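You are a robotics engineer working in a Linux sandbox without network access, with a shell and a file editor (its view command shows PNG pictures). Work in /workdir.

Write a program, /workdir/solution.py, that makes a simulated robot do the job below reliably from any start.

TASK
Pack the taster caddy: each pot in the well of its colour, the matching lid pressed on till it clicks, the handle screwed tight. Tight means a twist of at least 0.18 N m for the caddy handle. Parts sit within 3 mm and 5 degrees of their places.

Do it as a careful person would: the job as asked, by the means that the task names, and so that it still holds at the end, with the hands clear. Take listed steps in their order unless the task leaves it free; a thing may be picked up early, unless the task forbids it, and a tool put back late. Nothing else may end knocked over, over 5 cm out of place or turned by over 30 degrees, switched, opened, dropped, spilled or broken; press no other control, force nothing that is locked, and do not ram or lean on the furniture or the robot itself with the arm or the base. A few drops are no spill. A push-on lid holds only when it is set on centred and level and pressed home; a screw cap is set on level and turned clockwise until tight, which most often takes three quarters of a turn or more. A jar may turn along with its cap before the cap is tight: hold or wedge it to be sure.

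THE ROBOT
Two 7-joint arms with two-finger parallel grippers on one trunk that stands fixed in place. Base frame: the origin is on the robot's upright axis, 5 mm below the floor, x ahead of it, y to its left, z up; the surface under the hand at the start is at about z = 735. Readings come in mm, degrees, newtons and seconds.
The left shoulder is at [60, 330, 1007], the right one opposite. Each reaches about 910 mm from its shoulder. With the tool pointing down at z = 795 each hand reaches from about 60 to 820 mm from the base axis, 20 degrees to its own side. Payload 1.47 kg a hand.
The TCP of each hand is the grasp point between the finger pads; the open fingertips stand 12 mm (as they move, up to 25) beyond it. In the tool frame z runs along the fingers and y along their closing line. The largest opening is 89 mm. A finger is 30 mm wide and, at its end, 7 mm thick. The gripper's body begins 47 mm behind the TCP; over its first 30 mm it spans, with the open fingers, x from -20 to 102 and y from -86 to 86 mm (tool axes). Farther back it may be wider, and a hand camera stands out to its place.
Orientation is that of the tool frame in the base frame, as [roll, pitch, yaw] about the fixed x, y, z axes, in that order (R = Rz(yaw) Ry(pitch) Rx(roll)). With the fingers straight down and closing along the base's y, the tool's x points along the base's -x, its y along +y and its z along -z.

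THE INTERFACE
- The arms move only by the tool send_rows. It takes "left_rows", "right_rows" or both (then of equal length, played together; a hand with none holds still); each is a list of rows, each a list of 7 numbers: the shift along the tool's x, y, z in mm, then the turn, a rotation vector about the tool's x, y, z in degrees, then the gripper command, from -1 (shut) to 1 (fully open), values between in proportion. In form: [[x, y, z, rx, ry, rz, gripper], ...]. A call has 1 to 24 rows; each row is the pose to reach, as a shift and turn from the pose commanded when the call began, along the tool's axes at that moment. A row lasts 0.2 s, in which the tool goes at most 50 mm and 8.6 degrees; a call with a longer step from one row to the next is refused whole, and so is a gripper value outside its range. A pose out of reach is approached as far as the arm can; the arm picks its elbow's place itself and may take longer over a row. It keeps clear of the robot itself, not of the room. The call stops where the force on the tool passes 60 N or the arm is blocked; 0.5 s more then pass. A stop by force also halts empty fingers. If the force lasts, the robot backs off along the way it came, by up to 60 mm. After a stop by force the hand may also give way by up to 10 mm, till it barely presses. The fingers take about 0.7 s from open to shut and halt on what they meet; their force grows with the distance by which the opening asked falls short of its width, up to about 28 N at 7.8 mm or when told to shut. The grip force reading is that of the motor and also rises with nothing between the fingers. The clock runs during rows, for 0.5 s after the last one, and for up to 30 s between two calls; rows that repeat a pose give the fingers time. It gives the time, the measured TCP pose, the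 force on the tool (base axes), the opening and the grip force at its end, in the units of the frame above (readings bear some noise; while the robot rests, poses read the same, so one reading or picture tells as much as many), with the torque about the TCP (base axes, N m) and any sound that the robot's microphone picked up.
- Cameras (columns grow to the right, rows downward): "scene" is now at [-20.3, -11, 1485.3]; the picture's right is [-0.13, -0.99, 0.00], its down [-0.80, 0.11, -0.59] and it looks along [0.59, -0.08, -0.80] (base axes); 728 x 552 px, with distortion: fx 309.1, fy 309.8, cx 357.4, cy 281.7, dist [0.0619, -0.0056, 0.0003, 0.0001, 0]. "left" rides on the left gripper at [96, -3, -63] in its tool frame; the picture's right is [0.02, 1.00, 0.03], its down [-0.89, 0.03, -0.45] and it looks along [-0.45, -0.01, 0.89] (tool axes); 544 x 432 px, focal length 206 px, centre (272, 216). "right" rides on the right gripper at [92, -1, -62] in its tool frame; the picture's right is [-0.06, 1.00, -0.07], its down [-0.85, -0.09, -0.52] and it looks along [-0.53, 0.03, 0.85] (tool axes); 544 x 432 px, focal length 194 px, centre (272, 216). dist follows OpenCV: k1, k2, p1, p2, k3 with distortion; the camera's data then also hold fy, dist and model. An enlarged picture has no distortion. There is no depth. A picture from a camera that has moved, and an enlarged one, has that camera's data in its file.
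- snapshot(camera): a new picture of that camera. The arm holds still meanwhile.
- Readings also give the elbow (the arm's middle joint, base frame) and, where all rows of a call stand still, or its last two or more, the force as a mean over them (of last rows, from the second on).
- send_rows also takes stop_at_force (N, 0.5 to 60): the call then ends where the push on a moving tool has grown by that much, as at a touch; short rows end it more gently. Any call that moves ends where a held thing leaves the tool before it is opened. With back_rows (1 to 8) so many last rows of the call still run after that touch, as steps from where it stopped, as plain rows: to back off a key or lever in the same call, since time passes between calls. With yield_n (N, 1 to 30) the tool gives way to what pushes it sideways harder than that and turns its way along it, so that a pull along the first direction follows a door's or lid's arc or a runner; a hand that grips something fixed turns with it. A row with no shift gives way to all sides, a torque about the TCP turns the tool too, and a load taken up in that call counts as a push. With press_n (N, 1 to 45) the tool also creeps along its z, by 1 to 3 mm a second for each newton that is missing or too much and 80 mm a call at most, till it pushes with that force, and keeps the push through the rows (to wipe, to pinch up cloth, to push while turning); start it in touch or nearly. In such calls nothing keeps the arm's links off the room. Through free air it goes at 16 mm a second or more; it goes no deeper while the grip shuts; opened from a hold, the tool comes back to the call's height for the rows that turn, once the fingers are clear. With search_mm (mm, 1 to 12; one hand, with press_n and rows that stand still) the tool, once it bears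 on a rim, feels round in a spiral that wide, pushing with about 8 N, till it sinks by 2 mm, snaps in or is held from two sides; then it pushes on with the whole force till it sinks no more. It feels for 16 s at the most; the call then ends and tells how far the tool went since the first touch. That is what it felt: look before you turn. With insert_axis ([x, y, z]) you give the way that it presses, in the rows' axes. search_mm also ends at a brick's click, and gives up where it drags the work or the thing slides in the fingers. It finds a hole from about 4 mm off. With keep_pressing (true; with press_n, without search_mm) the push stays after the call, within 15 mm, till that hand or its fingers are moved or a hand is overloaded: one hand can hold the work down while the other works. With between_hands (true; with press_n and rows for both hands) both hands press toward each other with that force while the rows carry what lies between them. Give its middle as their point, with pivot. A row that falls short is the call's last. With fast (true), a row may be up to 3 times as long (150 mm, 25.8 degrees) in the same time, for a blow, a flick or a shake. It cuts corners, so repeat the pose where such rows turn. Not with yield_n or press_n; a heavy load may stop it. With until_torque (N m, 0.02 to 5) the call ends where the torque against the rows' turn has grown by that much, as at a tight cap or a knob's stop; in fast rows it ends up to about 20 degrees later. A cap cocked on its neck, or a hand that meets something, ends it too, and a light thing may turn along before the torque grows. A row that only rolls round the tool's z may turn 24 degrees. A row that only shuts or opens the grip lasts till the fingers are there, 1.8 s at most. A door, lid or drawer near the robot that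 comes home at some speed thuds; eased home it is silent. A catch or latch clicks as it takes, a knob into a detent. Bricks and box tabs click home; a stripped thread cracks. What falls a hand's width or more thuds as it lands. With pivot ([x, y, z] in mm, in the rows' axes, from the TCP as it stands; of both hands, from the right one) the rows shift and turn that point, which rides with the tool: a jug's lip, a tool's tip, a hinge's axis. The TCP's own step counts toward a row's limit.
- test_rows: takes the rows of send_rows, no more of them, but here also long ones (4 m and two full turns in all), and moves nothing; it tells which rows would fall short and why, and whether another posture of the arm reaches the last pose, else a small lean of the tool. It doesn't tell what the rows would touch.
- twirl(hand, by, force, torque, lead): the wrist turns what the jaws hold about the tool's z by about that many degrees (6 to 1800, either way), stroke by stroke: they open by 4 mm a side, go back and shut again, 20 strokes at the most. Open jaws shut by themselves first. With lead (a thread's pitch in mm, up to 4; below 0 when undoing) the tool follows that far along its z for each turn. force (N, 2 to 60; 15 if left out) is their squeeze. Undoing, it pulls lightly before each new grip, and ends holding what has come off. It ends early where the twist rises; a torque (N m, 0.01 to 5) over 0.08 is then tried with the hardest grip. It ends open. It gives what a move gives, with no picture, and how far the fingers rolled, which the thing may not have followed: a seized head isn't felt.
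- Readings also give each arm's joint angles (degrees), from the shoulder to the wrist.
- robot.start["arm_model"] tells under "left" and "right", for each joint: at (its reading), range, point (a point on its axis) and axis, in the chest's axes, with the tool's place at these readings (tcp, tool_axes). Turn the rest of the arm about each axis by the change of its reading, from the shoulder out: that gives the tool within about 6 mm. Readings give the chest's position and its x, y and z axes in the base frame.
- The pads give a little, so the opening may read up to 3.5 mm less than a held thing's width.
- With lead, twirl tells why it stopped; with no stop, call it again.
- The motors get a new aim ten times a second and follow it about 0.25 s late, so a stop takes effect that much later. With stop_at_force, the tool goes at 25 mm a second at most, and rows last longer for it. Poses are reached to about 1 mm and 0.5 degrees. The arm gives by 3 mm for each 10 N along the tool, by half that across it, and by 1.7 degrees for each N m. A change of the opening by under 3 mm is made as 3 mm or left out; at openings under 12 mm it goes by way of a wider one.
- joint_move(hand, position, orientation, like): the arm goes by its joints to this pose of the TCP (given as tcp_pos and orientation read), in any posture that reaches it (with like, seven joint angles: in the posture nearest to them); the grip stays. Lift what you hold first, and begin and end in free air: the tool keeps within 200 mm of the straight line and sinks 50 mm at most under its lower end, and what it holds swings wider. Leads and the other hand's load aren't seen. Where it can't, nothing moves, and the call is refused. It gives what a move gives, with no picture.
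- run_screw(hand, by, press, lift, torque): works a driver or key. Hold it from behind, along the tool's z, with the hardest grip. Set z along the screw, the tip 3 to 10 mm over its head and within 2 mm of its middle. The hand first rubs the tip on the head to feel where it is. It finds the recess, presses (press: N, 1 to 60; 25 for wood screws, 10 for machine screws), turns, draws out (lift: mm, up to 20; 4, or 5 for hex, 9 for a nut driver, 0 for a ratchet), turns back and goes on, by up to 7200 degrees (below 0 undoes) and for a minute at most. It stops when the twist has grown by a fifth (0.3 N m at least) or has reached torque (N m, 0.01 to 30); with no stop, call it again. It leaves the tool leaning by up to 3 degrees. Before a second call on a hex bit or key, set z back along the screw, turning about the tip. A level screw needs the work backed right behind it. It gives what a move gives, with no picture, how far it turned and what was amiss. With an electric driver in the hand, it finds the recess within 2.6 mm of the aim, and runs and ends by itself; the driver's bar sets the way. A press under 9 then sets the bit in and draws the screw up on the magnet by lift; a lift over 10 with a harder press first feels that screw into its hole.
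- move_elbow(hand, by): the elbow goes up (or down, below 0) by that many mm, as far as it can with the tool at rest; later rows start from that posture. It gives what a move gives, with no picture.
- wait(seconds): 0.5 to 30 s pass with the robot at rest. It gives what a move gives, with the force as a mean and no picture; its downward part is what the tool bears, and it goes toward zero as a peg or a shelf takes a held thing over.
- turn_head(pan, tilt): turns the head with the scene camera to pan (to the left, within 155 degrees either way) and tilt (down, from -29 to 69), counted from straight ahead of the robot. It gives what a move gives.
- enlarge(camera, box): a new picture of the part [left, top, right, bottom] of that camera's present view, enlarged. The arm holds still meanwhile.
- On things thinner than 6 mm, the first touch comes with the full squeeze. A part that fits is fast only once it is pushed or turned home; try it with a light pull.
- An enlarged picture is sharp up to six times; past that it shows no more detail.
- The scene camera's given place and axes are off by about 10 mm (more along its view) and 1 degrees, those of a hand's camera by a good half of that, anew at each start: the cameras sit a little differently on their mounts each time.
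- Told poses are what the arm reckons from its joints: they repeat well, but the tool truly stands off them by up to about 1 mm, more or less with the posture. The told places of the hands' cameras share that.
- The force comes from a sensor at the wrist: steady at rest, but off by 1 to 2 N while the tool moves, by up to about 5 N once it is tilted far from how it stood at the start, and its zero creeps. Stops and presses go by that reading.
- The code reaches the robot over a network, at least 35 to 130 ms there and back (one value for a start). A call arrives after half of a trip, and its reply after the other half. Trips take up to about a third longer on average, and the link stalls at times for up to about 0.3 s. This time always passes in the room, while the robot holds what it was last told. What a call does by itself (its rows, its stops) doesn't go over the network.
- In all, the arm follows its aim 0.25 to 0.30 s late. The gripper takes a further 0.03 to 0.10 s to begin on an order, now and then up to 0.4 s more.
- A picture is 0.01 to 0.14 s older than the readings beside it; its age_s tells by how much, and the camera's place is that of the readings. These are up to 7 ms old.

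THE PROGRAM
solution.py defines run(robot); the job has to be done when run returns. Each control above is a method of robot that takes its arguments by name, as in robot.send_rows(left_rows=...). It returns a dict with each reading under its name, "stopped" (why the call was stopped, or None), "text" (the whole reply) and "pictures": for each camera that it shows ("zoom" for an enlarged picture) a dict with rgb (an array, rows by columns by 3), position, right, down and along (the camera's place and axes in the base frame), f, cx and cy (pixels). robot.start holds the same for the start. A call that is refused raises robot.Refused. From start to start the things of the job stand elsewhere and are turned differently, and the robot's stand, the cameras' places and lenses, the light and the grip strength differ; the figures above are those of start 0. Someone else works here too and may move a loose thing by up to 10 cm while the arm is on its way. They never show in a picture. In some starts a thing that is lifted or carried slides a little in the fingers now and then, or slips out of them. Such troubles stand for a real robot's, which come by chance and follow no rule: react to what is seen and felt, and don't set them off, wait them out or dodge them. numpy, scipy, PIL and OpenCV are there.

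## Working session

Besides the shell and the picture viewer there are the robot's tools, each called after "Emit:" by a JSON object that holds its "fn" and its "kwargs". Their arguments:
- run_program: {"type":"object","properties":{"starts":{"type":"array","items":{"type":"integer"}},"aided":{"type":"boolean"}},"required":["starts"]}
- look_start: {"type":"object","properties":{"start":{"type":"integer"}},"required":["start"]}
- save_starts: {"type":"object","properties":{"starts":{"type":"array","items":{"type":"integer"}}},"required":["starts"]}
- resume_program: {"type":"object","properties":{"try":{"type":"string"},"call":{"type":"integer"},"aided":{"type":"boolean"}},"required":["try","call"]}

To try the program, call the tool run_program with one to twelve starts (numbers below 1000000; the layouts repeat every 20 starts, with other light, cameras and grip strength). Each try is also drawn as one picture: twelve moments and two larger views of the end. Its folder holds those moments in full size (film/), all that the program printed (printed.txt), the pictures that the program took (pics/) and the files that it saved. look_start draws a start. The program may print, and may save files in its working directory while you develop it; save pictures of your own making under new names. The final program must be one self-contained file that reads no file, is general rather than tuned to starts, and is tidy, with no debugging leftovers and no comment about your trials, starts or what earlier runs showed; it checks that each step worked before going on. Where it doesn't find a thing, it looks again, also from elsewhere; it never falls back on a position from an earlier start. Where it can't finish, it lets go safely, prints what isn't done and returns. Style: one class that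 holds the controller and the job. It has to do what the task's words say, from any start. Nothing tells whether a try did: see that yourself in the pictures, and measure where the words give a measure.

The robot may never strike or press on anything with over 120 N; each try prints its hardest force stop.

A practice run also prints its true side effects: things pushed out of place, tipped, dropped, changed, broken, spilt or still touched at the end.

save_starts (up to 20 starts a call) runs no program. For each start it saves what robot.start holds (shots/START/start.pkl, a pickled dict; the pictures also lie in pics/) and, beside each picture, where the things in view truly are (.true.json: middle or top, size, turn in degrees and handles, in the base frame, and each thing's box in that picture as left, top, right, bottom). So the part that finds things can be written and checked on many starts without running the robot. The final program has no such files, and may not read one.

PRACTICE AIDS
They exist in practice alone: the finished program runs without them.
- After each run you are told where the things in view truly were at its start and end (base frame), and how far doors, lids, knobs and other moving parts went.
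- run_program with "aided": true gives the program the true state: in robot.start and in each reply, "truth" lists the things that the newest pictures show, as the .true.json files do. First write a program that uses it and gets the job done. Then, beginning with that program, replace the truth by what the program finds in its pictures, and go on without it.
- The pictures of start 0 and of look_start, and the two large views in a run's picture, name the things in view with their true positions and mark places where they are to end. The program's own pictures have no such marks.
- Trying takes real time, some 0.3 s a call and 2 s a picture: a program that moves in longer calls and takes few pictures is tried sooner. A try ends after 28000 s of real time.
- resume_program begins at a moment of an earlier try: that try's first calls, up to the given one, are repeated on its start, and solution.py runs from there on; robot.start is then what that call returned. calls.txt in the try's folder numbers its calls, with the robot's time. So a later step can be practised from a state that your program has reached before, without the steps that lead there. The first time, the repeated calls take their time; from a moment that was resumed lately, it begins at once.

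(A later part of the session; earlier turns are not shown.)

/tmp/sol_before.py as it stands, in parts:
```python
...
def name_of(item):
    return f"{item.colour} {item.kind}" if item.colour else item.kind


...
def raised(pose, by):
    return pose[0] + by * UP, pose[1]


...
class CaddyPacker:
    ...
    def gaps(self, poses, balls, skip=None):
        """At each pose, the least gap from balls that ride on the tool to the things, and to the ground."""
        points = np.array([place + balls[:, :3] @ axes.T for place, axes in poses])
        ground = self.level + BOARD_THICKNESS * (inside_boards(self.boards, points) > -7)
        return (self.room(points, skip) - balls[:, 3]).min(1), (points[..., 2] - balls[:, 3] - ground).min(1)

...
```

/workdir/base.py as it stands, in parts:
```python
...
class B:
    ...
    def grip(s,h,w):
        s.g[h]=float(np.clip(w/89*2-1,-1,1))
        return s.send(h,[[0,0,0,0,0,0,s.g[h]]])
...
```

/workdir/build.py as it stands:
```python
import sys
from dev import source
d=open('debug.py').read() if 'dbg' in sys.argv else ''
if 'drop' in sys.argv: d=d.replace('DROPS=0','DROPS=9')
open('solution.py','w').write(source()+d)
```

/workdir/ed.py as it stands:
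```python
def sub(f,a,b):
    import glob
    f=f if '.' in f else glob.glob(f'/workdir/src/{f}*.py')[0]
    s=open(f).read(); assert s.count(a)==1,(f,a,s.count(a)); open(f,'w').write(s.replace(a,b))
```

```bash
cd /workdir && python3 - <<'E'
from ed import sub
sub('00','''POT_SQUEEZE = 4.0  # A pot may be thin-walled, and would crack in the full grip.
''','''POT_SQUEEZE = 4.0  # A pot may be thin-walled, and would crack in the full grip.
POT_SAG = 13.0  # The added headroom under a carried pot, which may slide down in that light grip.
''')
sub('30','''        low = steps
        while len(low) and lifts.max() < 140:
            things, ground = self.gaps([raised(way[k], lifts[k]) for k in low], balls, name_of(held))
            low = low[(things < 16) | (ground < 10)]
''','''        low, sag = steps, POT_SAG * (held.kind == "pot")
        while len(low) and lifts.max() < 140:
            things, ground = self.gaps([raised(way[k], lifts[k] - sag) for k in low], balls, name_of(held))
            low = low[(things < 16) | (ground + sag < 10)]
''')
E
grep -n -i "truth\|trial\|debug\|earlier\| start [0-9]\|layout\|practice" src/[0-9]*.py; grep -n "def clashes" -A10 src/*.py; grep -n "def distance_to" -A22 src/1*.py src/2*.py | head -70
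```

```text
src/21_find.py:223:    """Whether two parts that seem found are in truth one and the same."""
src/21_find.py:237:    """The first few of some things that aren't close to an earlier one."""
src/21_find.py:222:def clashes(item, other, view):
src/21_find.py-223-    """Whether two parts that seem found are in truth one and the same."""
src/21_find.py-224-    return any(distance_to(b, core(a)).min() < 4 or hidden(a.place[None], view.eye, cylinders(b, 0, "solid")[0])[0]
src/21_find.py-225-               for a, b in permutations((item, other)))
src/21_find.py-226-
src/21_find.py-227-
src/21_find.py-228-def rough_places(part, level, tilt, view, spots):
src/21_find.py-229-    """Where round some spots a view might show a part that rests at a level and tilt, turned any way."""
src/21_find.py-230-    part = resting(part, level, tilt)
src/21_find.py-231-    turns = [turn(UP, yaw) @ part.axes for yaw in bearings(tilt, SHAPES[part.kind]["step"])]
src/21_find.py-232-    return [guess for spot in spots for guess in peaks(
src/21_find.py:209:def distance_to(item, points):
src/21_find.py-210-    """How far points are from a part or the caddy; below 0 inside it."""
src/21_find.py-211-    local = (points - item.place) @ item.axes / item.scale
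src/21_find.py-212-    if item.kind == "caddy":
src/21_find.py-213-        sides = [np.abs(local + CADDY_HEIGHT * UP) - [CADDY_HALF, CADDY_HALF, CADDY_HEIGHT]]
src/21_find.py-214-        solids = [(0, STUD_HEIGHT, STUD_RADIUS)]
src/21_find.py-215-    else:
src/21_find.py-216-        sides, solids = [], SHAPES[item.kind]["solid"]
src/21_find.py-217-    sides += [np.stack([np.hypot(local[..., 0], local[..., 1]) - radius,
src/21_find.py-218-                        np.maximum(low - local[..., 2], local[..., 2] - high)], -1) for low, high, radius in solids]
src/21_find.py-219-    return item.scale * np.min([np.linalg.norm(d.clip(0), axis=-1) + d.max(-1).clip(None, 0) for d in sides], axis=0)
src/21_find.py-220-
src/21_find.py-221-
src/21_find.py-222-def clashes(item, other, view):
src/21_find.py-223-    """Whether two parts that seem found are in truth one and the same."""
src/21_find.py-224-    return any(distance_to(b, core(a)).min() < 4 or hidden(a.place[None], view.eye, cylinders(b, 0, "solid")[0])[0]
src/21_find.py-225-               for a, b in permutations((item, other)))
src/21_find.py-226-
src/21_find.py-227-
src/21_find.py-228-def rough_places(part, level, tilt, view, spots):
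src/21_find.py-229-    """Where round some spots a view might show a part that rests at a level and tilt, turned any way."""
src/21_find.py-230-    part = resting(part, level, tilt)
src/21_find.py-231-    turns = [turn(UP, yaw) @ part.axes for yaw in bearings(tilt, SHAPES[part.kind]["step"])]
--
src/22_ground.py:27:def distance_to_leaflet(leaflet, points):
src/22_ground.py-28-    local = (points - leaflet.place) @ leaflet.axes
src/22_ground.py-29-    return np.max([-local @ turn(LEFT, LEAFLET_LEAN)[:, 0], np.abs(local[..., 1]) - LEAFLET_HALF,
src/22_ground.py-30-                   local[..., 2] - LEAFLET_HEIGHT], axis=0)
src/22_ground.py-31-
src/22_ground.py-32-
src/22_ground.py-33-def hull(item):
src/22_ground.py-34-    """Points on the outer edges of a part or the caddy."""
src/22_ground.py-35-    if item.kind == "caddy":
src/22_ground.py-36-        local = np.vstack([CADDY_HALF * CORNERS, CADDY_HALF * CORNERS - CADDY_HEIGHT * UP])
src/22_ground.py-37-    else:
src/22_ground.py-38-        local = np.vstack([circle(height, radius, 9)[0]
src/22_ground.py-39-                           for *ends, radius in SHAPES[item.kind]["solid"] for height in ends])
src/22_ground.py-40-    return item.place + item.scale * local @ item.axes.T
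src/22_ground.py-41-
src/22_ground.py-42-
src/22_ground.py-43-def relocate_caddy(caddy, views, half, others=(), swivel=0):
src/22_ground.py-44-    """The caddy fitted anew on its table, within half mm and swivel degrees of where it was."""
src/22_ground.py-45-    guesses = [moved(caddy, axes=turn(UP, yaw) @ caddy.axes) for yaw in range(-swivel, swivel + 1, 3)]
src/22_ground.py-46-    return best_first([fit(guess, views, (4, 2.5, 1.5, 1), (20, 20, 0, 0, 0, 10), others)
src/22_ground.py-47-                       for guess in [caddy] + peaks(guesses, views, (half, half), 4, 4, others)])[0]
src/22_ground.py-48-
src/22_ground.py-49-
```

```bash
cd /workdir && python3 - <<'E'
from ed import sub
sub('21','that seem found are in truth one and the same','that seem found are one and the same')
E
python3 build.py && python3 lint.py | tail -1 && python3 -c "import ast;ast.parse(open('solution.py').read())" && diff /tmp/sol_clean_v047.py solution.py; mkdir -p old/v051 && cp src/[0-9]*.py old/v051/ && cp solution.py old/v051/
```

```text
1813 lines
75a76
> POT_SAG = 13.0  # The added headroom under a carried pot, which may slide down in that light grip.
708c709
<     """Whether two parts that seem found are in truth one and the same."""
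---
>     """Whether two parts that seem found are one and the same."""
1025c1026
<         low = steps
---
>         low, sag = steps, POT_SAG * (held.kind == "pot")
1027,1028c1028,1029
<             things, ground = self.gaps([raised(way[k], lifts[k]) for k in low], balls, name_of(held))
<             low = low[(things < 16) | (ground < 10)]
---
>             things, ground = self.gaps([raised(way[k], lifts[k] - sag) for k in low], balls, name_of(held))
>             low = low[(things < 16) | (ground + sag < 10)]
```

Emit:
{"fn": "run_program", "kwargs": {"starts": [30230,31251,32272,33293,34314,35335,36356,37377,38398,39419]}}

```text
start 30230: the program ran to its end; ended at 1216 s after 614 calls; force stops 0; side effects: none; picture: runs/051_start30230/film.png
truly, at the start (base frame, mm): taster caddy middle [496.0, 112.0, 743.0], turned -89.0 degrees; red cracker pot middle [594.0, -221.0, 759.0], turned 85.0 degrees; green cracker pot middle [412.0, 288.0, 759.0], turned -82.0 degrees; orange cracker pot middle [582.0, 356.0, 759.0], turned -87.0 degrees; cream cracker pot middle [660.0, -195.0, 759.0], turned 149.0 degrees; red pot lid middle [350.0, 156.0, 729.0], turned -20.0 degrees; green pot lid middle [462.0, -127.0, 737.0], turned -77.0 degrees; orange pot lid middle [383.0, 359.0, 737.0], turned -54.0 degrees; cream pot lid middle [469.0, -198.0, 737.0], turned -124.0 degrees; caddy handle middle [663.0, -96.0, 747.0], turned -126.0 degrees; caddy parts board middle [562.0, -135.0, 727.0], turned -85.0 degrees; caddy parts board middle [469.0, 347.0, 727.0], turned -83.0 degrees; brown mailer left inner wall middle [522.0, -462.0, 724.0], turned to 0.0 degrees (shut 90.0, open 0.0); brown mailer left wall top middle [529.0, -491.0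, 724.0], turned to 0.0 degrees (shut 90.0, open 0.0); brown mailer left outer wall middle [536.0, -520.0, 724.0], turned to 0.0 degrees (shut 90.0, open 0.0); brown mailer left front ear middle [452.0, -543.0, 724.0], turned to -0.0 degrees (shut 90.0, open 0.0)
truly, at the end (base frame, mm): taster caddy middle [498.0, 108.0, 743.0], turned -94.0 degrees; red cracker pot middle [549.0, 151.0, 761.0], turned 120.0 degrees; green cracker pot middle [542.0, 55.0, 761.0], turned -135.0 degrees; orange cracker pot middle [453.0, 160.0, 761.0], turned -112.0 degrees; cream cracker pot middle [445.0, 62.0, 761.0], turned 178.0 degrees; red pot lid middle [549.0, 151.0, 787.0], turned -36.0 degrees; green pot lid middle [542.0, 55.0, 787.0], turned -67.0 degrees; orange pot lid middle [453.0, 160.0, 787.0], turned -78.0 degrees; cream pot lid middle [445.0, 62.0, 787.0], turned -101.0 degrees; caddy handle middle [498.0, 108.0, 803.0], turned 168.0 degrees; brown mailer front wall middle [479.0, -662.0, 724.0], turned to 0.0 degrees (shut 90.0, open 0.0); brown mailer left front ear middle [452.0, -543.0, 724.0], turned to -0.0 degrees (shut 90.0, open 0.0); brown mailer right front ear middle [509.0, -780.0, 724.0], turned to -0.0 degrees (shut 90.0, open 0.0); brown mailer middle [565.0, -641.0, 724.0], turned -77.0 degrees
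truly, parts that move: brown mailer left inner wall turns from 90 (shut) to 0 (open) degrees: 0 at the start, 0 to 0 on the way, 0 at the end; brown mailer left wall top turns from 90 (shut) to 0 (open) degrees: 0 at the start, 0 to 0 on the way, 0 at the end; brown mailer left outer wall turns from 90 (shut) to 0 (open) degrees: 0 at the start, 0 to 0 on the way, 0 at the end; brown mailer left front ear turns from 90 (shut) to 0 (open) degrees: -0 at the start, -0 to -0 on the way, -0 at the end; brown mailer left back ear turns from 90 (shut) to 0 (open) degrees: 0 at the start, 0 to 0 on the way, 0 at the end; brown mailer front wall turns from 90 (shut) to 0 (open) degrees: 0 at the start, 0 to 0 on the way, 0 at the end; brown mailer right front ear turns from 90 (shut) to 0 (open) degrees: -0 at the start, -0 to -0 on the way, -0 at the end; brown mailer left lid wing turns from 90 (shut) to 0 (open) degrees: 0 at the start, 0 to 0 on the way, 0 at the end
Looking again: the green pot doesn't stand in its well.
Looking again: the green pot slipped out of the fingers.
Looking again: the cream pot slipped out of the fingers.
Looking again: the handle slipped out of the fingers.
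Looking again: the handle slipped out of the fingers.
The handle is tight at 0.40 N m.
The caddy is packed.

start 31251: the program ran to its end; ended at 808 s after 428 calls; force stops 0; side effects: none; picture: runs/051_start31251/film.png
truly, at the start (base frame, mm): taster caddy middle [445.0, -55.0, 747.0], turned -82.0 degrees; red cracker pot middle [644.0, -296.0, 763.0], turned -133.0 degrees; green cracker pot middle [568.0, 156.0, 763.0], turned -151.0 degrees; orange cracker pot middle [516.0, -316.0, 763.0], turned 129.0 degrees; cream cracker pot middle [498.0, 269.0, 763.0], turned -28.0 degrees; red pot lid middle [351.0, 152.0, 740.0], turned -129.0 degrees; green pot lid middle [426.0, -376.0, 740.0], turned 86.0 degrees; orange pot lid middle [479.0, -215.0, 740.0], turned 32.0 degrees; cream pot lid middle [478.0, 113.0, 740.0], turned 1.0 degrees; caddy handle middle [425.0, -254.0, 751.0], turned 91.0 degrees; caddy parts board middle [459.0, 179.0, 730.0], turned -87.0 degrees; caddy parts board middle [506.0, -270.0, 730.0], turned -73.0 degrees; caddy leaflet middle [769.0, -5.0, 858.0], turned -85.0 degrees
truly, at the end (base frame, mm): taster caddy middle [442.0, -54.0, 747.0], turned -87.0 degrees; red cracker pot middle [491.0, -1.0, 765.0], turned -101.0 degrees; green cracker pot middle [495.0, -101.0, 765.0], turned -179.0 degrees; orange cracker pot middle [390.0, -6.0, 765.0], turned 173.0 degrees; cream cracker pot middle [394.0, -106.0, 765.0], turned -83.0 degrees; red pot lid middle [491.0, -1.0, 791.0], turned -157.0 degrees; green pot lid middle [495.0, -101.0, 791.0], turned 116.0 degrees; orange pot lid middle [390.0, -6.0, 791.0], turned 40.0 degrees; cream pot lid middle [394.0, -106.0, 791.0], turned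 -18.0 degrees; caddy handle middle [442.0, -54.0, 808.0], turned 141.0 degrees; brown mailer right front ear middle [421.0, -738.0, 727.0], turned to -0.0 degrees (shut 90.0, open 0.0); brown mailer front wall middle [489.0, -636.0, 727.0], turned to 0.0 degrees (shut 90.0, open 0.0); brown mailer right inner wall middle [458.0, -838.0, 727.0], turned to 0.0 degrees (shut 90.0, open 0.0); brown mailer right wall top middle [474.0, -814.0, 727.0], turned to 0.0 degrees (shut 90.0, open 0.0); brown mailer right outer wall middle [491.0, -789.0, 727.0], turned to 0.0 degrees (shut 90.0, open 0.0); brown mailer middle [561.0, -686.0, 727.0], turned -124.0 degrees
truly, parts that move: brown mailer right front ear turns from 90 (shut) to 0 (open) degrees: -0 at the start, -0 to -0 on the way, -0 at the end; brown mailer front wall turns from 90 (shut) to 0 (open) degrees: 0 at the start, 0 to 0 on the way, 0 at the end; brown mailer right inner wall turns from 90 (shut) to 0 (open) degrees: 0 at the start, 0 to 0 on the way, 0 at the end; brown mailer right wall top turns from 90 (shut) to 0 (open) degrees: 0 at the start, 0 to 0 on the way, 0 at the end; brown mailer right outer wall turns from 90 (shut) to 0 (open) degrees: 0 at the start, 0 to 0 on the way, 0 at the end; brown mailer left front ear turns from 90 (shut) to 0 (open) degrees: -0 at the start, -0 to -0 on the way, -0 at the end; brown mailer left inner wall turns from 90 (shut) to 0 (open) degrees: 0 at the start, 0 to 0 on the way, 0 at the end; brown mailer left wall top turns from 90 (shut) to 0 (open) degrees: 0 at the start, 0 to 0 on the way, 0 at the end
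Looking again: the green lid slipped out of the fingers.
The handle is tight at 0.46 N m.
The caddy is packed.

start 32272: the program ran to its end; ended at 748 s after 437 calls; force stops 0; side effects: none; picture: runs/051_start32272/film.png
truly, at the start (base frame, mm): taster caddy middle [642.0, -111.0, 740.0], turned -84.0 degrees; red cracker pot middle [684.0, -368.0, 755.0], turned -64.0 degrees; green cracker pot middle [729.0, 173.0, 747.0], turned -19.0 degrees; orange cracker pot middle [451.0, -317.0, 755.0], turned 162.0 degrees; cream cracker pot middle [667.0, 12.0, 751.0], turned 84.0 degrees; red pot lid middle [602.0, 164.0, 735.0], turned 155.0 degrees; green pot lid middle [504.0, -309.0, 735.0], turned -168.0 degrees; orange pot lid middle [454.0, -419.0, 735.0], turned -142.0 degrees; cream pot lid middle [467.0, 17.0, 735.0], turned 65.0 degrees; caddy handle middle [682.0, -266.0, 740.0], turned -28.0 degrees; caddy parts board middle [561.0, 106.0, 725.0], turned -76.0 degrees; caddy parts board middle [565.0, -346.0, 725.0], turned -87.0 degrees
truly, at the end (base frame, mm): taster caddy middle [642.0, -111.0, 740.0], turned -91.0 degrees; red cracker pot middle [689.0, -67.0, 757.0], turned -43.0 degrees; green cracker pot middle [686.0, -158.0, 757.0], turned -80.0 degrees; orange cracker pot middle [598.0, -64.0, 757.0], turned 177.0 degrees; cream cracker pot middle [595.0, -155.0, 757.0], turned 78.0 degrees; red pot lid middle [689.0, -67.0, 780.0], turned 124.0 degrees; green pot lid middle [686.0, -158.0, 780.0], turned -163.0 degrees; orange pot lid middle [598.0, -64.0, 780.0], turned -119.0 degrees; cream pot lid middle [595.0, -155.0, 780.0], turned 35.0 degrees; caddy handle middle [642.0, -111.0, 796.0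], turned -17.0 degrees; brown mailer front wall middle [388.0, -841.0, 722.0], turned to 0.0 degrees (shut 90.0, open 0.0); brown mailer left front ear middle [458.0, -741.0, 722.0], turned to -0.0 degrees (shut 90.0, open 0.0); brown mailer right front ear middle [319.0, -942.0, 722.0], turned to -0.0 degrees (shut 90.0, open 0.0); brown mailer middle [460.0, -891.0, 722.0], turned -125.0 degrees; brown mailer left outer wall middle [531.0, -788.0, 722.0], turned to 0.0 degrees (shut 90.0, open 0.0); brown mailer left wall top middle [548.0, -764.0, 722.0], turned to 0.0 degrees (shut 90.0, open 0.0)
truly, parts that move: brown mailer front wall turns from 90 (shut) to 0 (open) degrees: 0 at the start, 0 to 0 on the way, 0 at the end; brown mailer left front ear turns from 90 (shut) to 0 (open) degrees: -0 at the start, -0 to -0 on the way, -0 at the end; brown mailer right front ear turns from 90 (shut) to 0 (open) degrees: -0 at the start, -0 to -0 on the way, -0 at the end; brown mailer left outer wall turns from 90 (shut) to 0 (open) degrees: 0 at the start, 0 to 0 on the way, 0 at the end; brown mailer left wall top turns from 90 (shut) to 0 (open) degrees: 0 at the start, 0 to 0 on the way, 0 at the end; brown mailer left inner wall turns from 90 (shut) to 0 (open) degrees: 0 at the start, 0 to 0 on the way, 0 at the end
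The handle is tight at 0.49 N m.
The caddy is packed.

start 33293: the program ran to its end; ended at 715 s after 402 calls; force stops 0; side effects: none; picture: runs/051_start33293/film.png
truly, at the start (base frame, mm): taster caddy middle [407.0, 28.0, 740.0], turned -96.0 degrees; red cracker pot middle [501.0, 309.0, 755.0], turned -144.0 degrees; green cracker pot middle [338.0, -216.0, 755.0], turned 101.0 degrees; orange cracker pot middle [527.0, -307.0, 755.0], turned 38.0 degrees; cream cracker pot middle [576.0, 123.0, 748.0], turned 173.0 degrees; red pot lid middle [376.0, 279.0, 734.0], turned -37.0 degrees; green pot lid middle [594.0, 244.0, 734.0], turned 83.0 degrees; orange pot lid middle [531.0, -175.0, 734.0], turned 158.0 degrees; cream pot lid middle [302.0, -336.0, 734.0], turned 144.0 degrees; caddy handle middle [421.0, -281.0, 744.0], turned 103.0 degrees; caddy parts board middle [415.0, -246.0, 724.0], turned -89.0 degrees; caddy parts board middle [465.0, 252.0, 724.0], turned -84.0 degrees; caddy leaflet middle [787.0, 105.0, 853.0], turned -83.0 degrees
truly, at the end (base frame, mm): taster caddy middle [406.0, 23.0, 740.0], turned -98.0 degrees; red cracker pot middle [459.0, 63.0, 758.0], turned 178.0 degrees; green cracker pot middle [447.0, -29.0, 758.0], turned 124.0 degrees; orange cracker pot middle [365.0, 77.0, 758.0], turned 84.0 degrees; cream cracker pot middle [353.0, -17.0, 758.0], turned 147.0 degrees; red pot lid middle [459.0, 63.0, 782.0], turned -50.0 degrees; green pot lid middle [447.0, -29.0, 782.0], turned 45.0 degrees; orange pot lid middle [365.0, 77.0, 782.0], turned 169.0 degrees; cream pot lid middle [353.0, -17.0, 782.0], turned 167.0 degrees; caddy handle middle [406.0, 23.0, 798.0], turned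 81.0 degrees; brown mailer left front ear middle [216.0, -712.0, 722.0], turned to -0.0 degrees (shut 90.0, open 0.0); brown mailer left outer wall middle [274.0, -648.0, 722.0], turned to 0.0 degrees (shut 90.0, open 0.0); brown mailer left wall top middle [253.0, -627.0, 722.0], turned to 0.0 degrees (shut 90.0, open 0.0); brown mailer left inner wall middle [232.0, -606.0, 722.0], turned to 0.0 degrees (shut 90.0, open 0.0); brown mailer front wall middle [302.0, -798.0, 722.0], turned to 0.0 degrees (shut 90.0, open 0.0); brown mailer middle [363.0, -735.0, 722.0], turned -44.0 degrees
truly, parts that move: brown mailer left front ear turns from 90 (shut) to 0 (open) degrees: -0 at the start, -0 to -0 on the way, -0 at the end; brown mailer left outer wall turns from 90 (shut) to 0 (open) degrees: 0 at the start, 0 to 0 on the way, 0 at the end; brown mailer left wall top turns from 90 (shut) to 0 (open) degrees: 0 at the start, 0 to 0 on the way, 0 at the end; brown mailer left inner wall turns from 90 (shut) to 0 (open) degrees: 0 at the start, 0 to 0 on the way, 0 at the end; brown mailer front wall turns from 90 (shut) to 0 (open) degrees: 0 at the start, 0 to 0 on the way, 0 at the end; brown mailer tuck flap turns from 90 (shut) to 0 (open) degrees: -0 at the start, -0 to -0 on the way, -0 at the end; brown mailer left lid wing turns from 90 (shut) to 0 (open) degrees: 0 at the start, 0 to 0 on the way, 0 at the end; brown mailer lid turns from 90 (shut) to 0 (open) degrees: -0 at the start, -0 to -0 on the way, -0 at the end
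The handle is tight at 0.49 N m.
The caddy is packed.

start 34314: the program ran to its end; ended at 807 s after 456 calls; force stops 0; side effects: none; picture: runs/051_start34314/film.png
truly, at the start (base frame, mm): taster caddy middle [698.0, -51.0, 743.0], turned 67.0 degrees; red cracker pot middle [555.0, -338.0, 759.0], turned -177.0 degrees; green cracker pot middle [710.0, 281.0, 759.0], turned -102.0 degrees; orange cracker pot middle [723.0, 132.0, 759.0], turned -85.0 degrees; cream cracker pot middle [517.0, -147.0, 759.0], turned -81.0 degrees; red pot lid middle [529.0, 161.0, 735.0], turned 111.0 degrees; green pot lid middle [598.0, 138.0, 735.0], turned -96.0 degrees; orange pot lid middle [709.0, -310.0, 735.0], turned -112.0 degrees; cream pot lid middle [632.0, -372.0, 735.0], turned 116.0 degrees; caddy handle middle [577.0, -211.0, 746.0], turned -152.0 degrees; caddy parts board middle [644.0, 210.0, 725.0], turned -108.0 degrees; caddy parts board middle [582.0, -271.0, 725.0], turned -118.0 degrees
truly, at the end (base frame, mm): taster caddy middle [686.0, -53.0, 743.0], turned 67.0 degrees; red cracker pot middle [617.0, -80.0, 762.0], turned -153.0 degrees; green cracker pot middle [658.0, 16.0, 762.0], turned -127.0 degrees; orange cracker pot middle [711.0, -121.0, 762.0], turned -147.0 degrees; cream cracker pot middle [755.0, -25.0, 762.0], turned 3.0 degrees; red pot lid middle [617.0, -80.0, 789.0], turned 87.0 degrees; green pot lid middle [658.0, 16.0, 789.0], turned -108.0 degrees; orange pot lid middle [711.0, -121.0, 789.0], turned -101.0 degrees; cream pot lid middle [755.0, -25.0, 789.0], turned 92.0 degrees; caddy handle middle [686.0, -53.0, 807.0], turned -117.0 degrees; brown mailer front wall middle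 [289.0, -666.0, 723.0], turned to 0.0 degrees (shut 90.0, open 0.0); brown mailer right front ear middle [282.0, -788.0, 723.0], turned to -0.0 degrees (shut 90.0, open 0.0); brown mailer middle [376.0, -671.0, 723.0], turned -93.0 degrees; brown mailer left front ear middle [297.0, -544.0, 723.0], turned to -0.0 degrees (shut 90.0, open 0.0); brown mailer right outer wall middle [369.0, -796.0, 723.0], turned to 0.0 degrees (shut 90.0, open 0.0); brown mailer right wall top middle [367.0, -826.0, 723.0], turned to 0.0 degrees (shut 90.0, open 0.0)
truly, parts that move: brown mailer front wall turns from 90 (shut) to 0 (open) degrees: 0 at the start, 0 to 0 on the way, 0 at the end; brown mailer right front ear turns from 90 (shut) to 0 (open) degrees: -0 at the start, -0 to -0 on the way, -0 at the end; brown mailer left front ear turns from 90 (shut) to 0 (open) degrees: -0 at the start, -0 to -0 on the way, -0 at the end; brown mailer right outer wall turns from 90 (shut) to 0 (open) degrees: 0 at the start, 0 to 0 on the way, 0 at the end; brown mailer right wall top turns from 90 (shut) to 0 (open) degrees: 0 at the start, 0 to 0 on the way, 0 at the end; brown mailer left inner wall turns from 90 (shut) to 0 (open) degrees: 0 at the start, 0 to 0 on the way, 0 at the end; brown mailer left wall top turns from 90 (shut) to 0 (open) degrees: 0 at the start, 0 to 0 on the way, 0 at the end; brown mailer left back ear turns from 90 (shut) to 0 (open) degrees: 0 at the start, 0 to 0 on the way, 0 at the end
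The handle is tight at 0.76 N m.
The caddy is packed.

start 35335: the program ran to its end; ended at 850 s after 477 calls; force stops 0; side effects: none; picture: runs/051_start35335/film.png
truly, at the start (base frame, mm): taster caddy middle [606.0, -30.0, 741.0], turned 13.0 degrees; red cracker pot middle [549.0, -283.0, 756.0], turned -141.0 degrees; green cracker pot middle [737.0, 183.0, 749.0], turned -172.0 degrees; orange cracker pot middle [578.0, -388.0, 756.0], turned -36.0 degrees; cream cracker pot middle [458.0, 75.0, 752.0], turned 58.0 degrees; red pot lid middle [448.0, -177.0, 736.0], turned 99.0 degrees; green pot lid middle [493.0, 273.0, 736.0], turned 122.0 degrees; orange pot lid middle [630.0, 304.0, 736.0], turned -123.0 degrees; cream pot lid middle [620.0, -331.0, 736.0], turned 162.0 degrees; caddy handle middle [454.0, -333.0, 745.0], turned 129.0 degrees; caddy parts board middle [560.0, 213.0, 726.0], turned -85.0 degrees; caddy parts board middle [513.0, -269.0, 726.0], turned -113.0 degrees
truly, at the end (base frame, mm): taster caddy middle [606.0, -29.0, 741.0], turned 8.0 degrees; red cracker pot middle [555.0, 10.0, 758.0], turned -126.0 degrees; green cracker pot middle [644.0, 23.0, 758.0], turned 172.0 degrees; orange cracker pot middle [566.0, -80.0, 758.0], turned -4.0 degrees; cream cracker pot middle [658.0, -67.0, 758.0], turned 52.0 degrees; red pot lid middle [555.0, 10.0, 782.0], turned 118.0 degrees; green pot lid middle [644.0, 23.0, 782.0], turned 110.0 degrees; orange pot lid middle [566.0, -80.0, 782.0], turned -164.0 degrees; cream pot lid middle [658.0, -67.0, 782.0], turned -179.0 degrees; caddy handle middle [606.0, -29.0, 797.0], turned 129.0 degrees; brown mailer right front ear middle [244.0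, -747.0, 724.0], turned to -0.0 degrees (shut 90.0, open 0.0); brown mailer front wall middle [341.0, -672.0, 724.0], turned to 0.0 degrees (shut 90.0, open 0.0); brown mailer right outer wall middle [295.0, -817.0, 724.0], turned to 0.0 degrees (shut 90.0, open 0.0); brown mailer right wall top middle [271.0, -836.0, 724.0], turned to 0.0 degrees (shut 90.0, open 0.0); brown mailer middle [394.0, -741.0, 724.0], turned -142.0 degrees; brown mailer right inner wall middle [248.0, -853.0, 724.0], turned to 0.0 degrees (shut 90.0, open 0.0)
truly, parts that move: brown mailer right front ear turns from 90 (shut) to 0 (open) degrees: -0 at the start, -0 to -0 on the way, -0 at the end; brown mailer front wall turns from 90 (shut) to 0 (open) degrees: 0 at the start, 0 to 0 on the way, 0 at the end; brown mailer right outer wall turns from 90 (shut) to 0 (open) degrees: 0 at the start, 0 to 0 on the way, 0 at the end; brown mailer right wall top turns from 90 (shut) to 0 (open) degrees: 0 at the start, 0 to 0 on the way, 0 at the end; brown mailer right inner wall turns from 90 (shut) to 0 (open) degrees: 0 at the start, 0 to 0 on the way, 0 at the end; brown mailer left front ear turns from 90 (shut) to 0 (open) degrees: -0 at the start, -0 to -0 on the way, -0 at the end; brown mailer right back ear turns from 90 (shut) to 0 (open) degrees: 0 at the start, 0 to 0 on the way, 0 at the end; brown mailer left inner wall turns from 90 (shut) to 0 (open) degrees: 0 at the start, 0 to 0 on the way, 0 at the end
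Looking again: the fingers didn't close on the green lid.
Looking again: the green lid isn't where it was seen.
The handle is tight at 0.37 N m.
The caddy is packed.

start 36356: the program ran to its end; ended at 753 s after 425 calls; force stops 0; side effects: none; picture: runs/051_start36356/film.png
truly, at the start (base frame, mm): taster caddy middle [596.0, -257.0, 760.0], turned -107.0 degrees; red cracker pot middle [656.0, -116.0, 776.0], turned 100.0 degrees; green cracker pot middle [750.0, 23.0, 776.0], turned -46.0 degrees; orange cracker pot middle [343.0, -481.0, 776.0], turned -173.0 degrees; cream cracker pot middle [542.0, -550.0, 776.0], turned -53.0 degrees; red pot lid middle [489.0, 75.0, 752.0], turned 120.0 degrees; green pot lid middle [460.0, -546.0, 752.0], turned -134.0 degrees; orange pot lid middle [759.0, -65.0, 749.0], turned 153.0 degrees; cream pot lid middle [435.0, -363.0, 752.0], turned 145.0 degrees; caddy handle middle [629.0, -428.0, 760.0], turned 112.0 degrees; caddy parts board middle [500.0, -470.0, 742.0], turned -116.0 degrees
truly, at the end (base frame, mm): taster caddy middle [596.0, -257.0, 760.0], turned -107.0 degrees; red cracker pot middle [659.0, -223.0, 779.0], turned 87.0 degrees; green cracker pot middle [629.0, -321.0, 779.0], turned -106.0 degrees; orange cracker pot middle [561.0, -193.0, 779.0], turned -125.0 degrees; cream cracker pot middle [530.0, -291.0, 779.0], turned -29.0 degrees; red pot lid middle [659.0, -223.0, 806.0], turned 83.0 degrees; green pot lid middle [629.0, -321.0, 806.0], turned -109.0 degrees; orange pot lid middle [561.0, -193.0, 806.0], turned -159.0 degrees; cream pot lid middle [530.0, -291.0, 806.0], turned 157.0 degrees; caddy handle middle [596.0, -257.0, 824.0],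 turned -72.0 degrees; brown mailer front wall middle [361.0, -874.0, 740.0], turned to 0.0 degrees (shut 90.0, open 0.0); brown mailer right front ear middle [247.0, -918.0, 740.0], turned to -0.0 degrees (shut 90.0, open 0.0); brown mailer left front ear middle [476.0, -833.0, 740.0], turned to -0.0 degrees (shut 90.0, open 0.0); brown mailer middle [392.0, -957.0, 740.0], turned -160.0 degrees; brown mailer right outer wall middle [275.0, -1000.0, 740.0], turned to 0.0 degrees (shut 90.0, open 0.0); brown mailer right wall top middle [247.0, -1011.0, 740.0], turned to 0.0 degrees (shut 90.0, open 0.0)
truly, parts that move: brown mailer front wall turns from 90 (shut) to 0 (open) degrees: 0 at the start, 0 to 0 on the way, 0 at the end; brown mailer right front ear turns from 90 (shut) to 0 (open) degrees: -0 at the start, -0 to -0 on the way, -0 at the end; brown mailer left front ear turns from 90 (shut) to 0 (open) degrees: -0 at the start, -0 to -0 on the way, -0 at the end; brown mailer right outer wall turns from 90 (shut) to 0 (open) degrees: 0 at the start, 0 to 0 on the way, 0 at the end; brown mailer right wall top turns from 90 (shut) to 0 (open) degrees: 0 at the start, 0 to 0 on the way, 0 at the end; brown mailer left inner wall turns from 90 (shut) to 0 (open) degrees: 0 at the start, 0 to 0 on the way, 0 at the end; brown mailer left wall top turns from 90 (shut) to 0 (open) degrees: 0 at the start, 0 to 0 on the way, 0 at the end; brown mailer left outer wall turns from 90 (shut) to 0 (open) degrees: 0 at the start, 0 to 0 on the way, 0 at the end
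The handle is tight at 0.52 N m.
The caddy is packed.

start 37377: the program ran to its end; ended at 784 s after 278 calls; force stops 0; side effects: caddy pot orange on the floor; picture: runs/051_start37377/film.png
truly, at the start (base frame, mm): taster caddy middle [557.0, 190.0, 757.0], turned -70.0 degrees; red cracker pot middle [710.0, -100.0, 773.0], turned -73.0 degrees; green cracker pot middle [579.0, 471.0, 773.0], turned 78.0 degrees; orange cracker pot middle [590.0, -59.0, 773.0], turned 56.0 degrees; cream cracker pot middle [343.0, 248.0, 765.0], turned -12.0 degrees; red pot lid middle [354.0, 444.0, 750.0], turned -71.0 degrees; green pot lid middle [425.0, -142.0, 748.0], turned -101.0 degrees; orange pot lid middle [440.0, 429.0, 750.0], turned -71.0 degrees; cream pot lid middle [505.0, 18.0, 750.0], turned 94.0 degrees; caddy handle middle [604.0, 88.0, 752.0], turned 98.0 degrees; caddy parts board middle [478.0, 401.0, 740.0], turned -70.0 degrees; caddy parts board middle [570.0, -66.0, 740.0], turned -86.0 degrees
truly, at the end (base frame, mm): taster caddy middle [557.0, 190.0, 757.0], turned -70.0 degrees; red cracker pot middle [710.0, -100.0, 773.0], turned -73.0 degrees; green cracker pot middle [579.0, 471.0, 773.0], turned 78.0 degrees; orange cracker pot middle [393.0, 466.0, 32.0], turned 54.0 degrees; cream cracker pot middle [343.0, 248.0, 765.0], turned -12.0 degrees; red pot lid middle [354.0, 444.0, 750.0], turned -71.0 degrees; green pot lid middle [425.0, -142.0, 748.0], turned -101.0 degrees; orange pot lid middle [440.0, 429.0, 750.0], turned -71.0 degrees; cream pot lid middle [529.0, 17.0, 750.0], turned 131.0 degrees; caddy handle middle [604.0, 88.0, 752.0], turned 98.0 degrees; brown mailer right front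 ear middle [556.0, -651.0, 738.0], turned to -0.0 degrees (shut 90.0, open 0.0)
truly, parts that move: brown mailer right front ear turns from 90 (shut) to 0 (open) degrees: -0 at the start, -0 to -0 on the way, -0 at the end; brown mailer left inner wall turns from 90 (shut) to 0 (open) degrees: 0 at the start, 0 to 0 on the way, 0 at the end; brown mailer left front ear turns from 90 (shut) to 0 (open) degrees: -0 at the start, -0 to -0 on the way, -0 at the end; brown mailer left wall top turns from 90 (shut) to 0 (open) degrees: 0 at the start, 0 to 0 on the way, 0 at the end; brown mailer left outer wall turns from 90 (shut) to 0 (open) degrees: 0 at the start, 0 to 0 on the way, 0 at the end
Looking again: the orange pot slipped out of the fingers.
Looking again: the orange pot isn't where it was seen.
Looking again: the fingers didn't close on the orange pot.
Looking again: the fingers didn't close on the orange pot.
Looking again: the fingers didn't close on the orange pot.
Looking again: the fingers can't get at the orange pot.
Looking again: the fingers didn't close on the orange pot.
Looking again: the fingers can't get at the orange pot.
Looking again: the fingers didn't close on the orange pot.
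Not done: green pot, red pot, orange pot, cream pot, green lid, red lid, orange lid, cream lid, handle.

start 38398: the program ran to its end; ended at 902 s after 478 calls; force stops 0; side effects: none; picture: runs/051_start38398/film.png
truly, at the start (base frame, mm): taster caddy middle [503.0, 118.0, 742.0], turned -103.0 degrees; red cracker pot middle [527.0, -153.0, 757.0], turned -114.0 degrees; green cracker pot middle [728.0, 221.0, 749.0], turned 174.0 degrees; orange cracker pot middle [696.0, 374.0, 757.0], turned 27.0 degrees; cream cracker pot middle [564.0, -23.0, 757.0], turned -158.0 degrees; red pot lid middle [486.0, 306.0, 737.0], turned 33.0 degrees; green pot lid middle [418.0, -10.0, 737.0], turned -116.0 degrees; orange pot lid middle [548.0, 386.0, 737.0], turned 56.0 degrees; cream pot lid middle [331.0, -143.0, 729.0], turned -20.0 degrees; caddy handle middle [656.0, -30.0, 742.0], turned 30.0 degrees; caddy parts board middle [515.0, -96.0, 727.0], turned -95.0 degrees; caddy parts board middle [597.0, 356.0, 727.0], turned -115.0 degrees; brown mailer left lid wing middle [470.0, -342.0, 725.0], turned to 0.0 degrees (shut 90.0, open 0.0); brown mailer left back ear middle [383.0, -369.0, 725.0], turned to 0.0 degrees (shut 90.0, open 0.0); brown mailer left inner wall middle [277.0, -353.0, 725.0], turned to 0.0 degrees (shut 90.0, open 0.0); brown mailer left wall top middle [291.0, -379.0, 725.0], turned to 0.0 degrees (shut 90.0, open 0.0)
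truly, at the end (base frame, mm): taster caddy middle [508.0, 118.0, 742.0], turned -169.0 degrees; red cracker pot middle [561.0, 83.0, 759.0], turned -156.0 degrees; green cracker pot middle [472.0, 67.0, 759.0], turned 88.0 degrees; orange cracker pot middle [545.0, 170.0, 759.0], turned -62.0 degrees; cream cracker pot middle [457.0, 155.0, 759.0], turned 135.0 degrees; red pot lid middle [561.0, 83.0, 782.0], turned -45.0 degrees; green pot lid middle [472.0, 67.0, 782.0], turned 179.0 degrees; orange pot lid middle [545.0, 170.0, 782.0], turned -34.0 degrees; cream pot lid middle [457.0, 155.0, 782.0], turned -45.0 degrees; caddy handle middle [508.0, 118.0, 797.0], turned -72.0 degrees; brown mailer right front ear middle [339.0, -665.0, 725.0], turned to -0.0 degrees (shut 90.0, open 0.0); brown mailer front wall middle [283.0, -557.0, 725.0], turned to 0.0 degrees (shut 90.0, open 0.0); cracker sample box middle [319.0, -860.0, 738.0], turned -17.0 degrees; brown mailer right outer wall middle [418.0, -629.0, 725.0], turned to 0.0 degrees (shut 90.0, open 0.0); brown mailer right wall top middle [431.0, -655.0, 725.0], turned to 0.0 degrees (shut 90.0, open 0.0); brown mailer right inner wall middle [444.0, -681.0, 725.0], turned to 0.0 degrees (shut 90.0, open 0.0)
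truly, parts that move: brown mailer left lid wing turns from 90 (shut) to 0 (open) degrees: 0 at the start, 0 to 0 on the way, 0 at the end; brown mailer left back ear turns from 90 (shut) to 0 (open) degrees: 0 at the start, 0 to 0 on the way, 0 at the end; brown mailer left inner wall turns from 90 (shut) to 0 (open) degrees: 0 at the start, 0 to 0 on the way, 0 at the end; brown mailer left wall top turns from 90 (shut) to 0 (open) degrees: 0 at the start, 0 to 0 on the way, 0 at the end; brown mailer tuck flap turns from 90 (shut) to 0 (open) degrees: -0 at the start, -0 to -0 on the way, -0 at the end; brown mailer right front ear turns from 90 (shut) to 0 (open) degrees: -0 at the start, -0 to -0 on the way, -0 at the end; brown mailer front wall turns from 90 (shut) to 0 (open) degrees: 0 at the start, 0 to 0 on the way, 0 at the end; brown mailer right outer wall turns from 90 (shut) to 0 (open) degrees: 0 at the start, 0 to 0 on the way, 0 at the end
Looking again: the fingers didn't close on the cream lid.
Looking again: the cream lid isn't where it was seen.
The handle is tight at 0.36 N m.
The caddy is packed.

start 39419: the program ran to its end; ended at 837 s after 456 calls; force stops 0; side effects: none; picture: runs/051_start39419/film.png
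truly, at the start (base frame, mm): taster caddy middle [695.0, 27.0, 748.0], turned -83.0 degrees; red cracker pot middle [499.0, -150.0, 760.0], turned -11.0 degrees; green cracker pot middle [786.0, 333.0, 756.0], turned 8.0 degrees; orange cracker pot middle [797.0, -191.0, 761.0], turned -13.0 degrees; cream cracker pot middle [763.0, 186.0, 759.0], turned -108.0 degrees; red pot lid middle [480.0, 196.0, 741.0], turned 87.0 degrees; green pot lid middle [579.0, -140.0, 741.0], turned -125.0 degrees; orange pot lid middle [660.0, 313.0, 741.0], turned -31.0 degrees; cream pot lid middle [538.0, -292.0, 741.0], turned 163.0 degrees; caddy handle middle [726.0, -258.0, 751.0], turned -139.0 degrees; caddy parts board middle [601.0, 253.0, 731.0], turned -86.0 degrees; caddy parts board middle [652.0, -224.0, 731.0], turned -88.0 degrees
truly, at the end (base frame, mm): taster caddy middle [682.0, 41.0, 748.0], turned -86.0 degrees; red cracker pot middle [726.0, 91.0, 766.0], turned 18.0 degrees; green cracker pot middle [732.0, -5.0, 766.0], turned -19.0 degrees; orange cracker pot middle [630.0, 85.0, 766.0], turned 69.0 degrees; cream cracker pot middle [636.0, -10.0, 766.0], turned -172.0 degrees; red pot lid middle [726.0, 91.0, 791.0], turned 152.0 degrees; green pot lid middle [732.0, -5.0, 791.0], turned -130.0 degrees; orange pot lid middle [630.0, 85.0, 791.0], turned -59.0 degrees; cream pot lid middle [636.0, -10.0, 791.0], turned -177.0 degrees; caddy handle middle [682.0, 41.0, 807.0], turned -44.0 degrees; brown mailer left front ear middle [499.0, -640.0, 729.0], turned to -0.0 degrees (shut 90.0, open 0.0); brown mailer left inner wall middle [527.0, -537.0, 729.0], turned to 0.0 degrees (shut 90.0, open 0.0); brown mailer left wall top middle [545.0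, -559.0, 729.0], turned to 0.0 degrees (shut 90.0, open 0.0); brown mailer front wall middle [575.0, -735.0, 729.0], turned to 0.0 degrees (shut 90.0, open 0.0); brown mailer left outer wall middle [564.0, -583.0, 729.0], turned to 0.0 degrees (shut 90.0, open 0.0)
truly, parts that move: brown mailer left front ear turns from 90 (shut) to 0 (open) degrees: -0 at the start, -0 to -0 on the way, -0 at the end; brown mailer left inner wall turns from 90 (shut) to 0 (open) degrees: 0 at the start, 0 to 0 on the way, 0 at the end; brown mailer left wall top turns from 90 (shut) to 0 (open) degrees: 0 at the start, 0 to 0 on the way, 0 at the end; brown mailer front wall turns from 90 (shut) to 0 (open) degrees: 0 at the start, 0 to 0 on the way, 0 at the end; brown mailer left outer wall turns from 90 (shut) to 0 (open) degrees: 0 at the start, 0 to 0 on the way, 0 at the end; brown mailer left lid wing turns from 90 (shut) to 0 (open) degrees: 0 at the start, 0 to 0 on the way, 0 at the end; brown mailer left back ear turns from 90 (shut) to 0 (open) degrees: 0 at the start, 0 to 0 on the way, 0 at the end; brown mailer tuck flap turns from 90 (shut) to 0 (open) degrees: -0 at the start, -0 to -0 on the way, -0 at the end
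Looking again: the green pot isn't where it was seen.
The handle is tight at 0.61 N m.
The caddy is packed.
```

```bash
cd /workdir; sed -n 44,90p runs/051_start37377/calls.txt | tr '\n' ';'; echo; ls runs/051_start37377/film | tr '\n' ' '; ls runs/051_start37377/pics | grep png | tr '\n' ' '; echo; grep -n twirl -B3 -A3 runs/051_start38398/calls.txt | tr '\n' ';'; echo; for r in runs/047* runs/051*; do echo $r $(grep -B1 twirl $r/calls.txt | cut -d' ' -f1,2,4 | tr '\n' ';'); done
```

```text
44 69.8 s enlarge;45 78.8 s joint_move;46 78.8 s enlarge;47 78.9 s enlarge;48 79.0 s enlarge;49 97.5 s joint_move;50 98.5 s wait;51 98.6 s enlarge;52 100.1 s joint_move;53 101.1 s send_rows;54 102.2 s wait;55 102.3 s enlarge;56 103.9 s send_rows;57 106.7 s send_rows;58 107.9 s send_rows;59 109.0 s wait;60 110.2 s send_rows;61 112.3 s send_rows;62 113.9 s wait;63 114.9 s send_rows;64 118.3 s joint_move;65 118.4 s enlarge;66 118.6 s enlarge;67 118.7 s enlarge;68 147.6 s joint_move;69 148.7 s wait;70 148.7 s enlarge;71 152.1 s joint_move;72 153.2 s wait;73 153.3 s enlarge;74 157.3 s joint_move;75 158.4 s wait;76 158.5 s enlarge;77 178.7 s joint_move;78 179.8 s wait;79 179.9 s enlarge;80 183.1 s joint_move;81 184.2 s wait;82 184.3 s enlarge;83 187.5 s joint_move;84 188.6 s wait;85 188.7 s enlarge;86 207.9 s joint_move;87 209.0 s wait;88 209.2 s enlarge;89 212.5 s joint_move;90 213.6 s wait;
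00_0s.png 01_20s.png 02_41s.png 03_79s.png 04_110s.png 05_179s.png 06_234s.png 07_343s.png 08_416s.png 09_540s.png 10_635s.png 11_784s.png 000_left.png 000_right.png 000_scene.png 005_scene.png 006_zoom.png 007_zoom.png 008_zoom.png 012_zoom.png 015_zoom.png 019_zoom.png 022_zoom.png 026_zoom.png 039_zoom.png 043_zoom.png 046_zoom.png 050_zoom.png 053_zoom.png 056_zoom.png 057_zoom.png 058_zoom.png 062_zoom.png 066_zoom.png 079_zoom.png 080_zoom.png 081_zoom.png 085_zoom.png 088_zoom.png 092_zoom.png 096_zoom.png 099_zoom.png 103_zoom.png 107_zoom.png 110_zoom.png 113_zoom.png 117_zoom.png 121_zoom.png 124_zoom.png 127_zoom.png 131_zoom.png 134_zoom.png 136_zoom.png 137_zoom.png 138_zoom.png 142_zoom.png 145_zoom.png 148_zoom.png 152_zoom.png 155_zoom.png 165_zoom.png 166_zoom.png 167_zoom.png 171_zoom.png 174_zoom.png 177_zoom.png 181_zoom.png 184_zoom.png 193_zoom.png 194_zoom.png 195_zoom.png 199_zoom.png 202_zoom.png 205_zoom.png 209_zoom.png 212_zoom.png 220_zoom.png 221_zoom.png 222_zoom.png 226_zoom.png 229_zoom.png 232_zoom.png 236_zoom.png 239_zoom.png 241_zoom.png 242_zoom.png 243_zoom.png 247_zoom.png 250_zoom.png 253_zoom.png 256_zoom.png 260_zoom.png 269_zoom.png 270_zoom.png 271_zoom.png 275_zoom.png 278_zoom.png 281_zoom.png 284_zoom.png 287_zoom.png 290_zoom.png 291_zoom.png 292_zoom.png 295_zoom.png 298_zoom.png 301_zoom.png 305_zoom.png 308_zoom.png 
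444-444 726.6 s send_rows;445-445 727.4 s send_rows;446-446 728.3 s send_rows;447:447 781.1 s twirl;448:448 834.5 s twirl;449:449 862.4 s twirl;450-450 863.5 s wait;451-451 864.9 s send_rows;452-452 866.7 s send_rows;
runs/047_start20020 398 636.3 send_rows;399 689.7 twirl;400 740.9 twirl;
runs/047_start21041 438 679.0 send_rows;439 721.8 twirl;440 775.0 twirl;441 799.9 twirl;
runs/047_start22062 376 584.8 send_rows;377 637.7 twirl;378 688.6 twirl;
runs/047_start23083 392 621.7 send_rows;393 673.6 twirl;394 713.9 twirl;
runs/047_start24104 399 593.3 send_rows;400 635.5 twirl;401 688.2 twirl;402 711.3 twirl;
runs/047_start25125 405 629.9 send_rows;406 673.8 twirl;407 723.3 twirl;
runs/047_start26146 391 600.9 send_rows;392 654.1 twirl;393 710.3 twirl;394 729.2 twirl;
runs/047_start27167 384 601.3 send_rows;385 653.8 twirl;386 706.0 twirl;
runs/047_start28188 400 630.6 send_rows;401 674.3 twirl;402 727.1 twirl;403 752.6 twirl;
runs/047_start29209 504 856.8 send_rows;505 900.7 twirl;506 964.1 twirl;507 979.5 twirl;
runs/051_start30230 583 1060.3 send_rows;584 1112.0 twirl;585 1165.1 twirl;586 1179.3 twirl;
runs/051_start31251 398 632.8 send_rows;399 684.7 twirl;400 742.4 twirl;401 771.6 twirl;
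runs/051_start32272 402 612.4 send_rows;403 654.4 twirl;404 705.6 twirl;
runs/051_start33293 369 555.4 send_rows;370 609.6 twirl;371 662.9 twirl;372 677.2 twirl;
runs/051_start34314 422 643.2 send_rows;423 697.8 twirl;424 753.0 twirl;425 765.7 twirl;
runs/051_start35335 441 698.8 send_rows;442 741.6 twirl;443 803.2 twirl;
runs/051_start36356 396 608.9 send_rows;397 661.8 twirl;398 716.8 twirl;
runs/051_start37377
runs/051_start38398 446 728.3 send_rows;447 781.1 twirl;448 834.5 twirl;449 862.4 twirl;
runs/051_start39419 424 689.4 send_rows;425 741.8 twirl;426 793.6 twirl;
```

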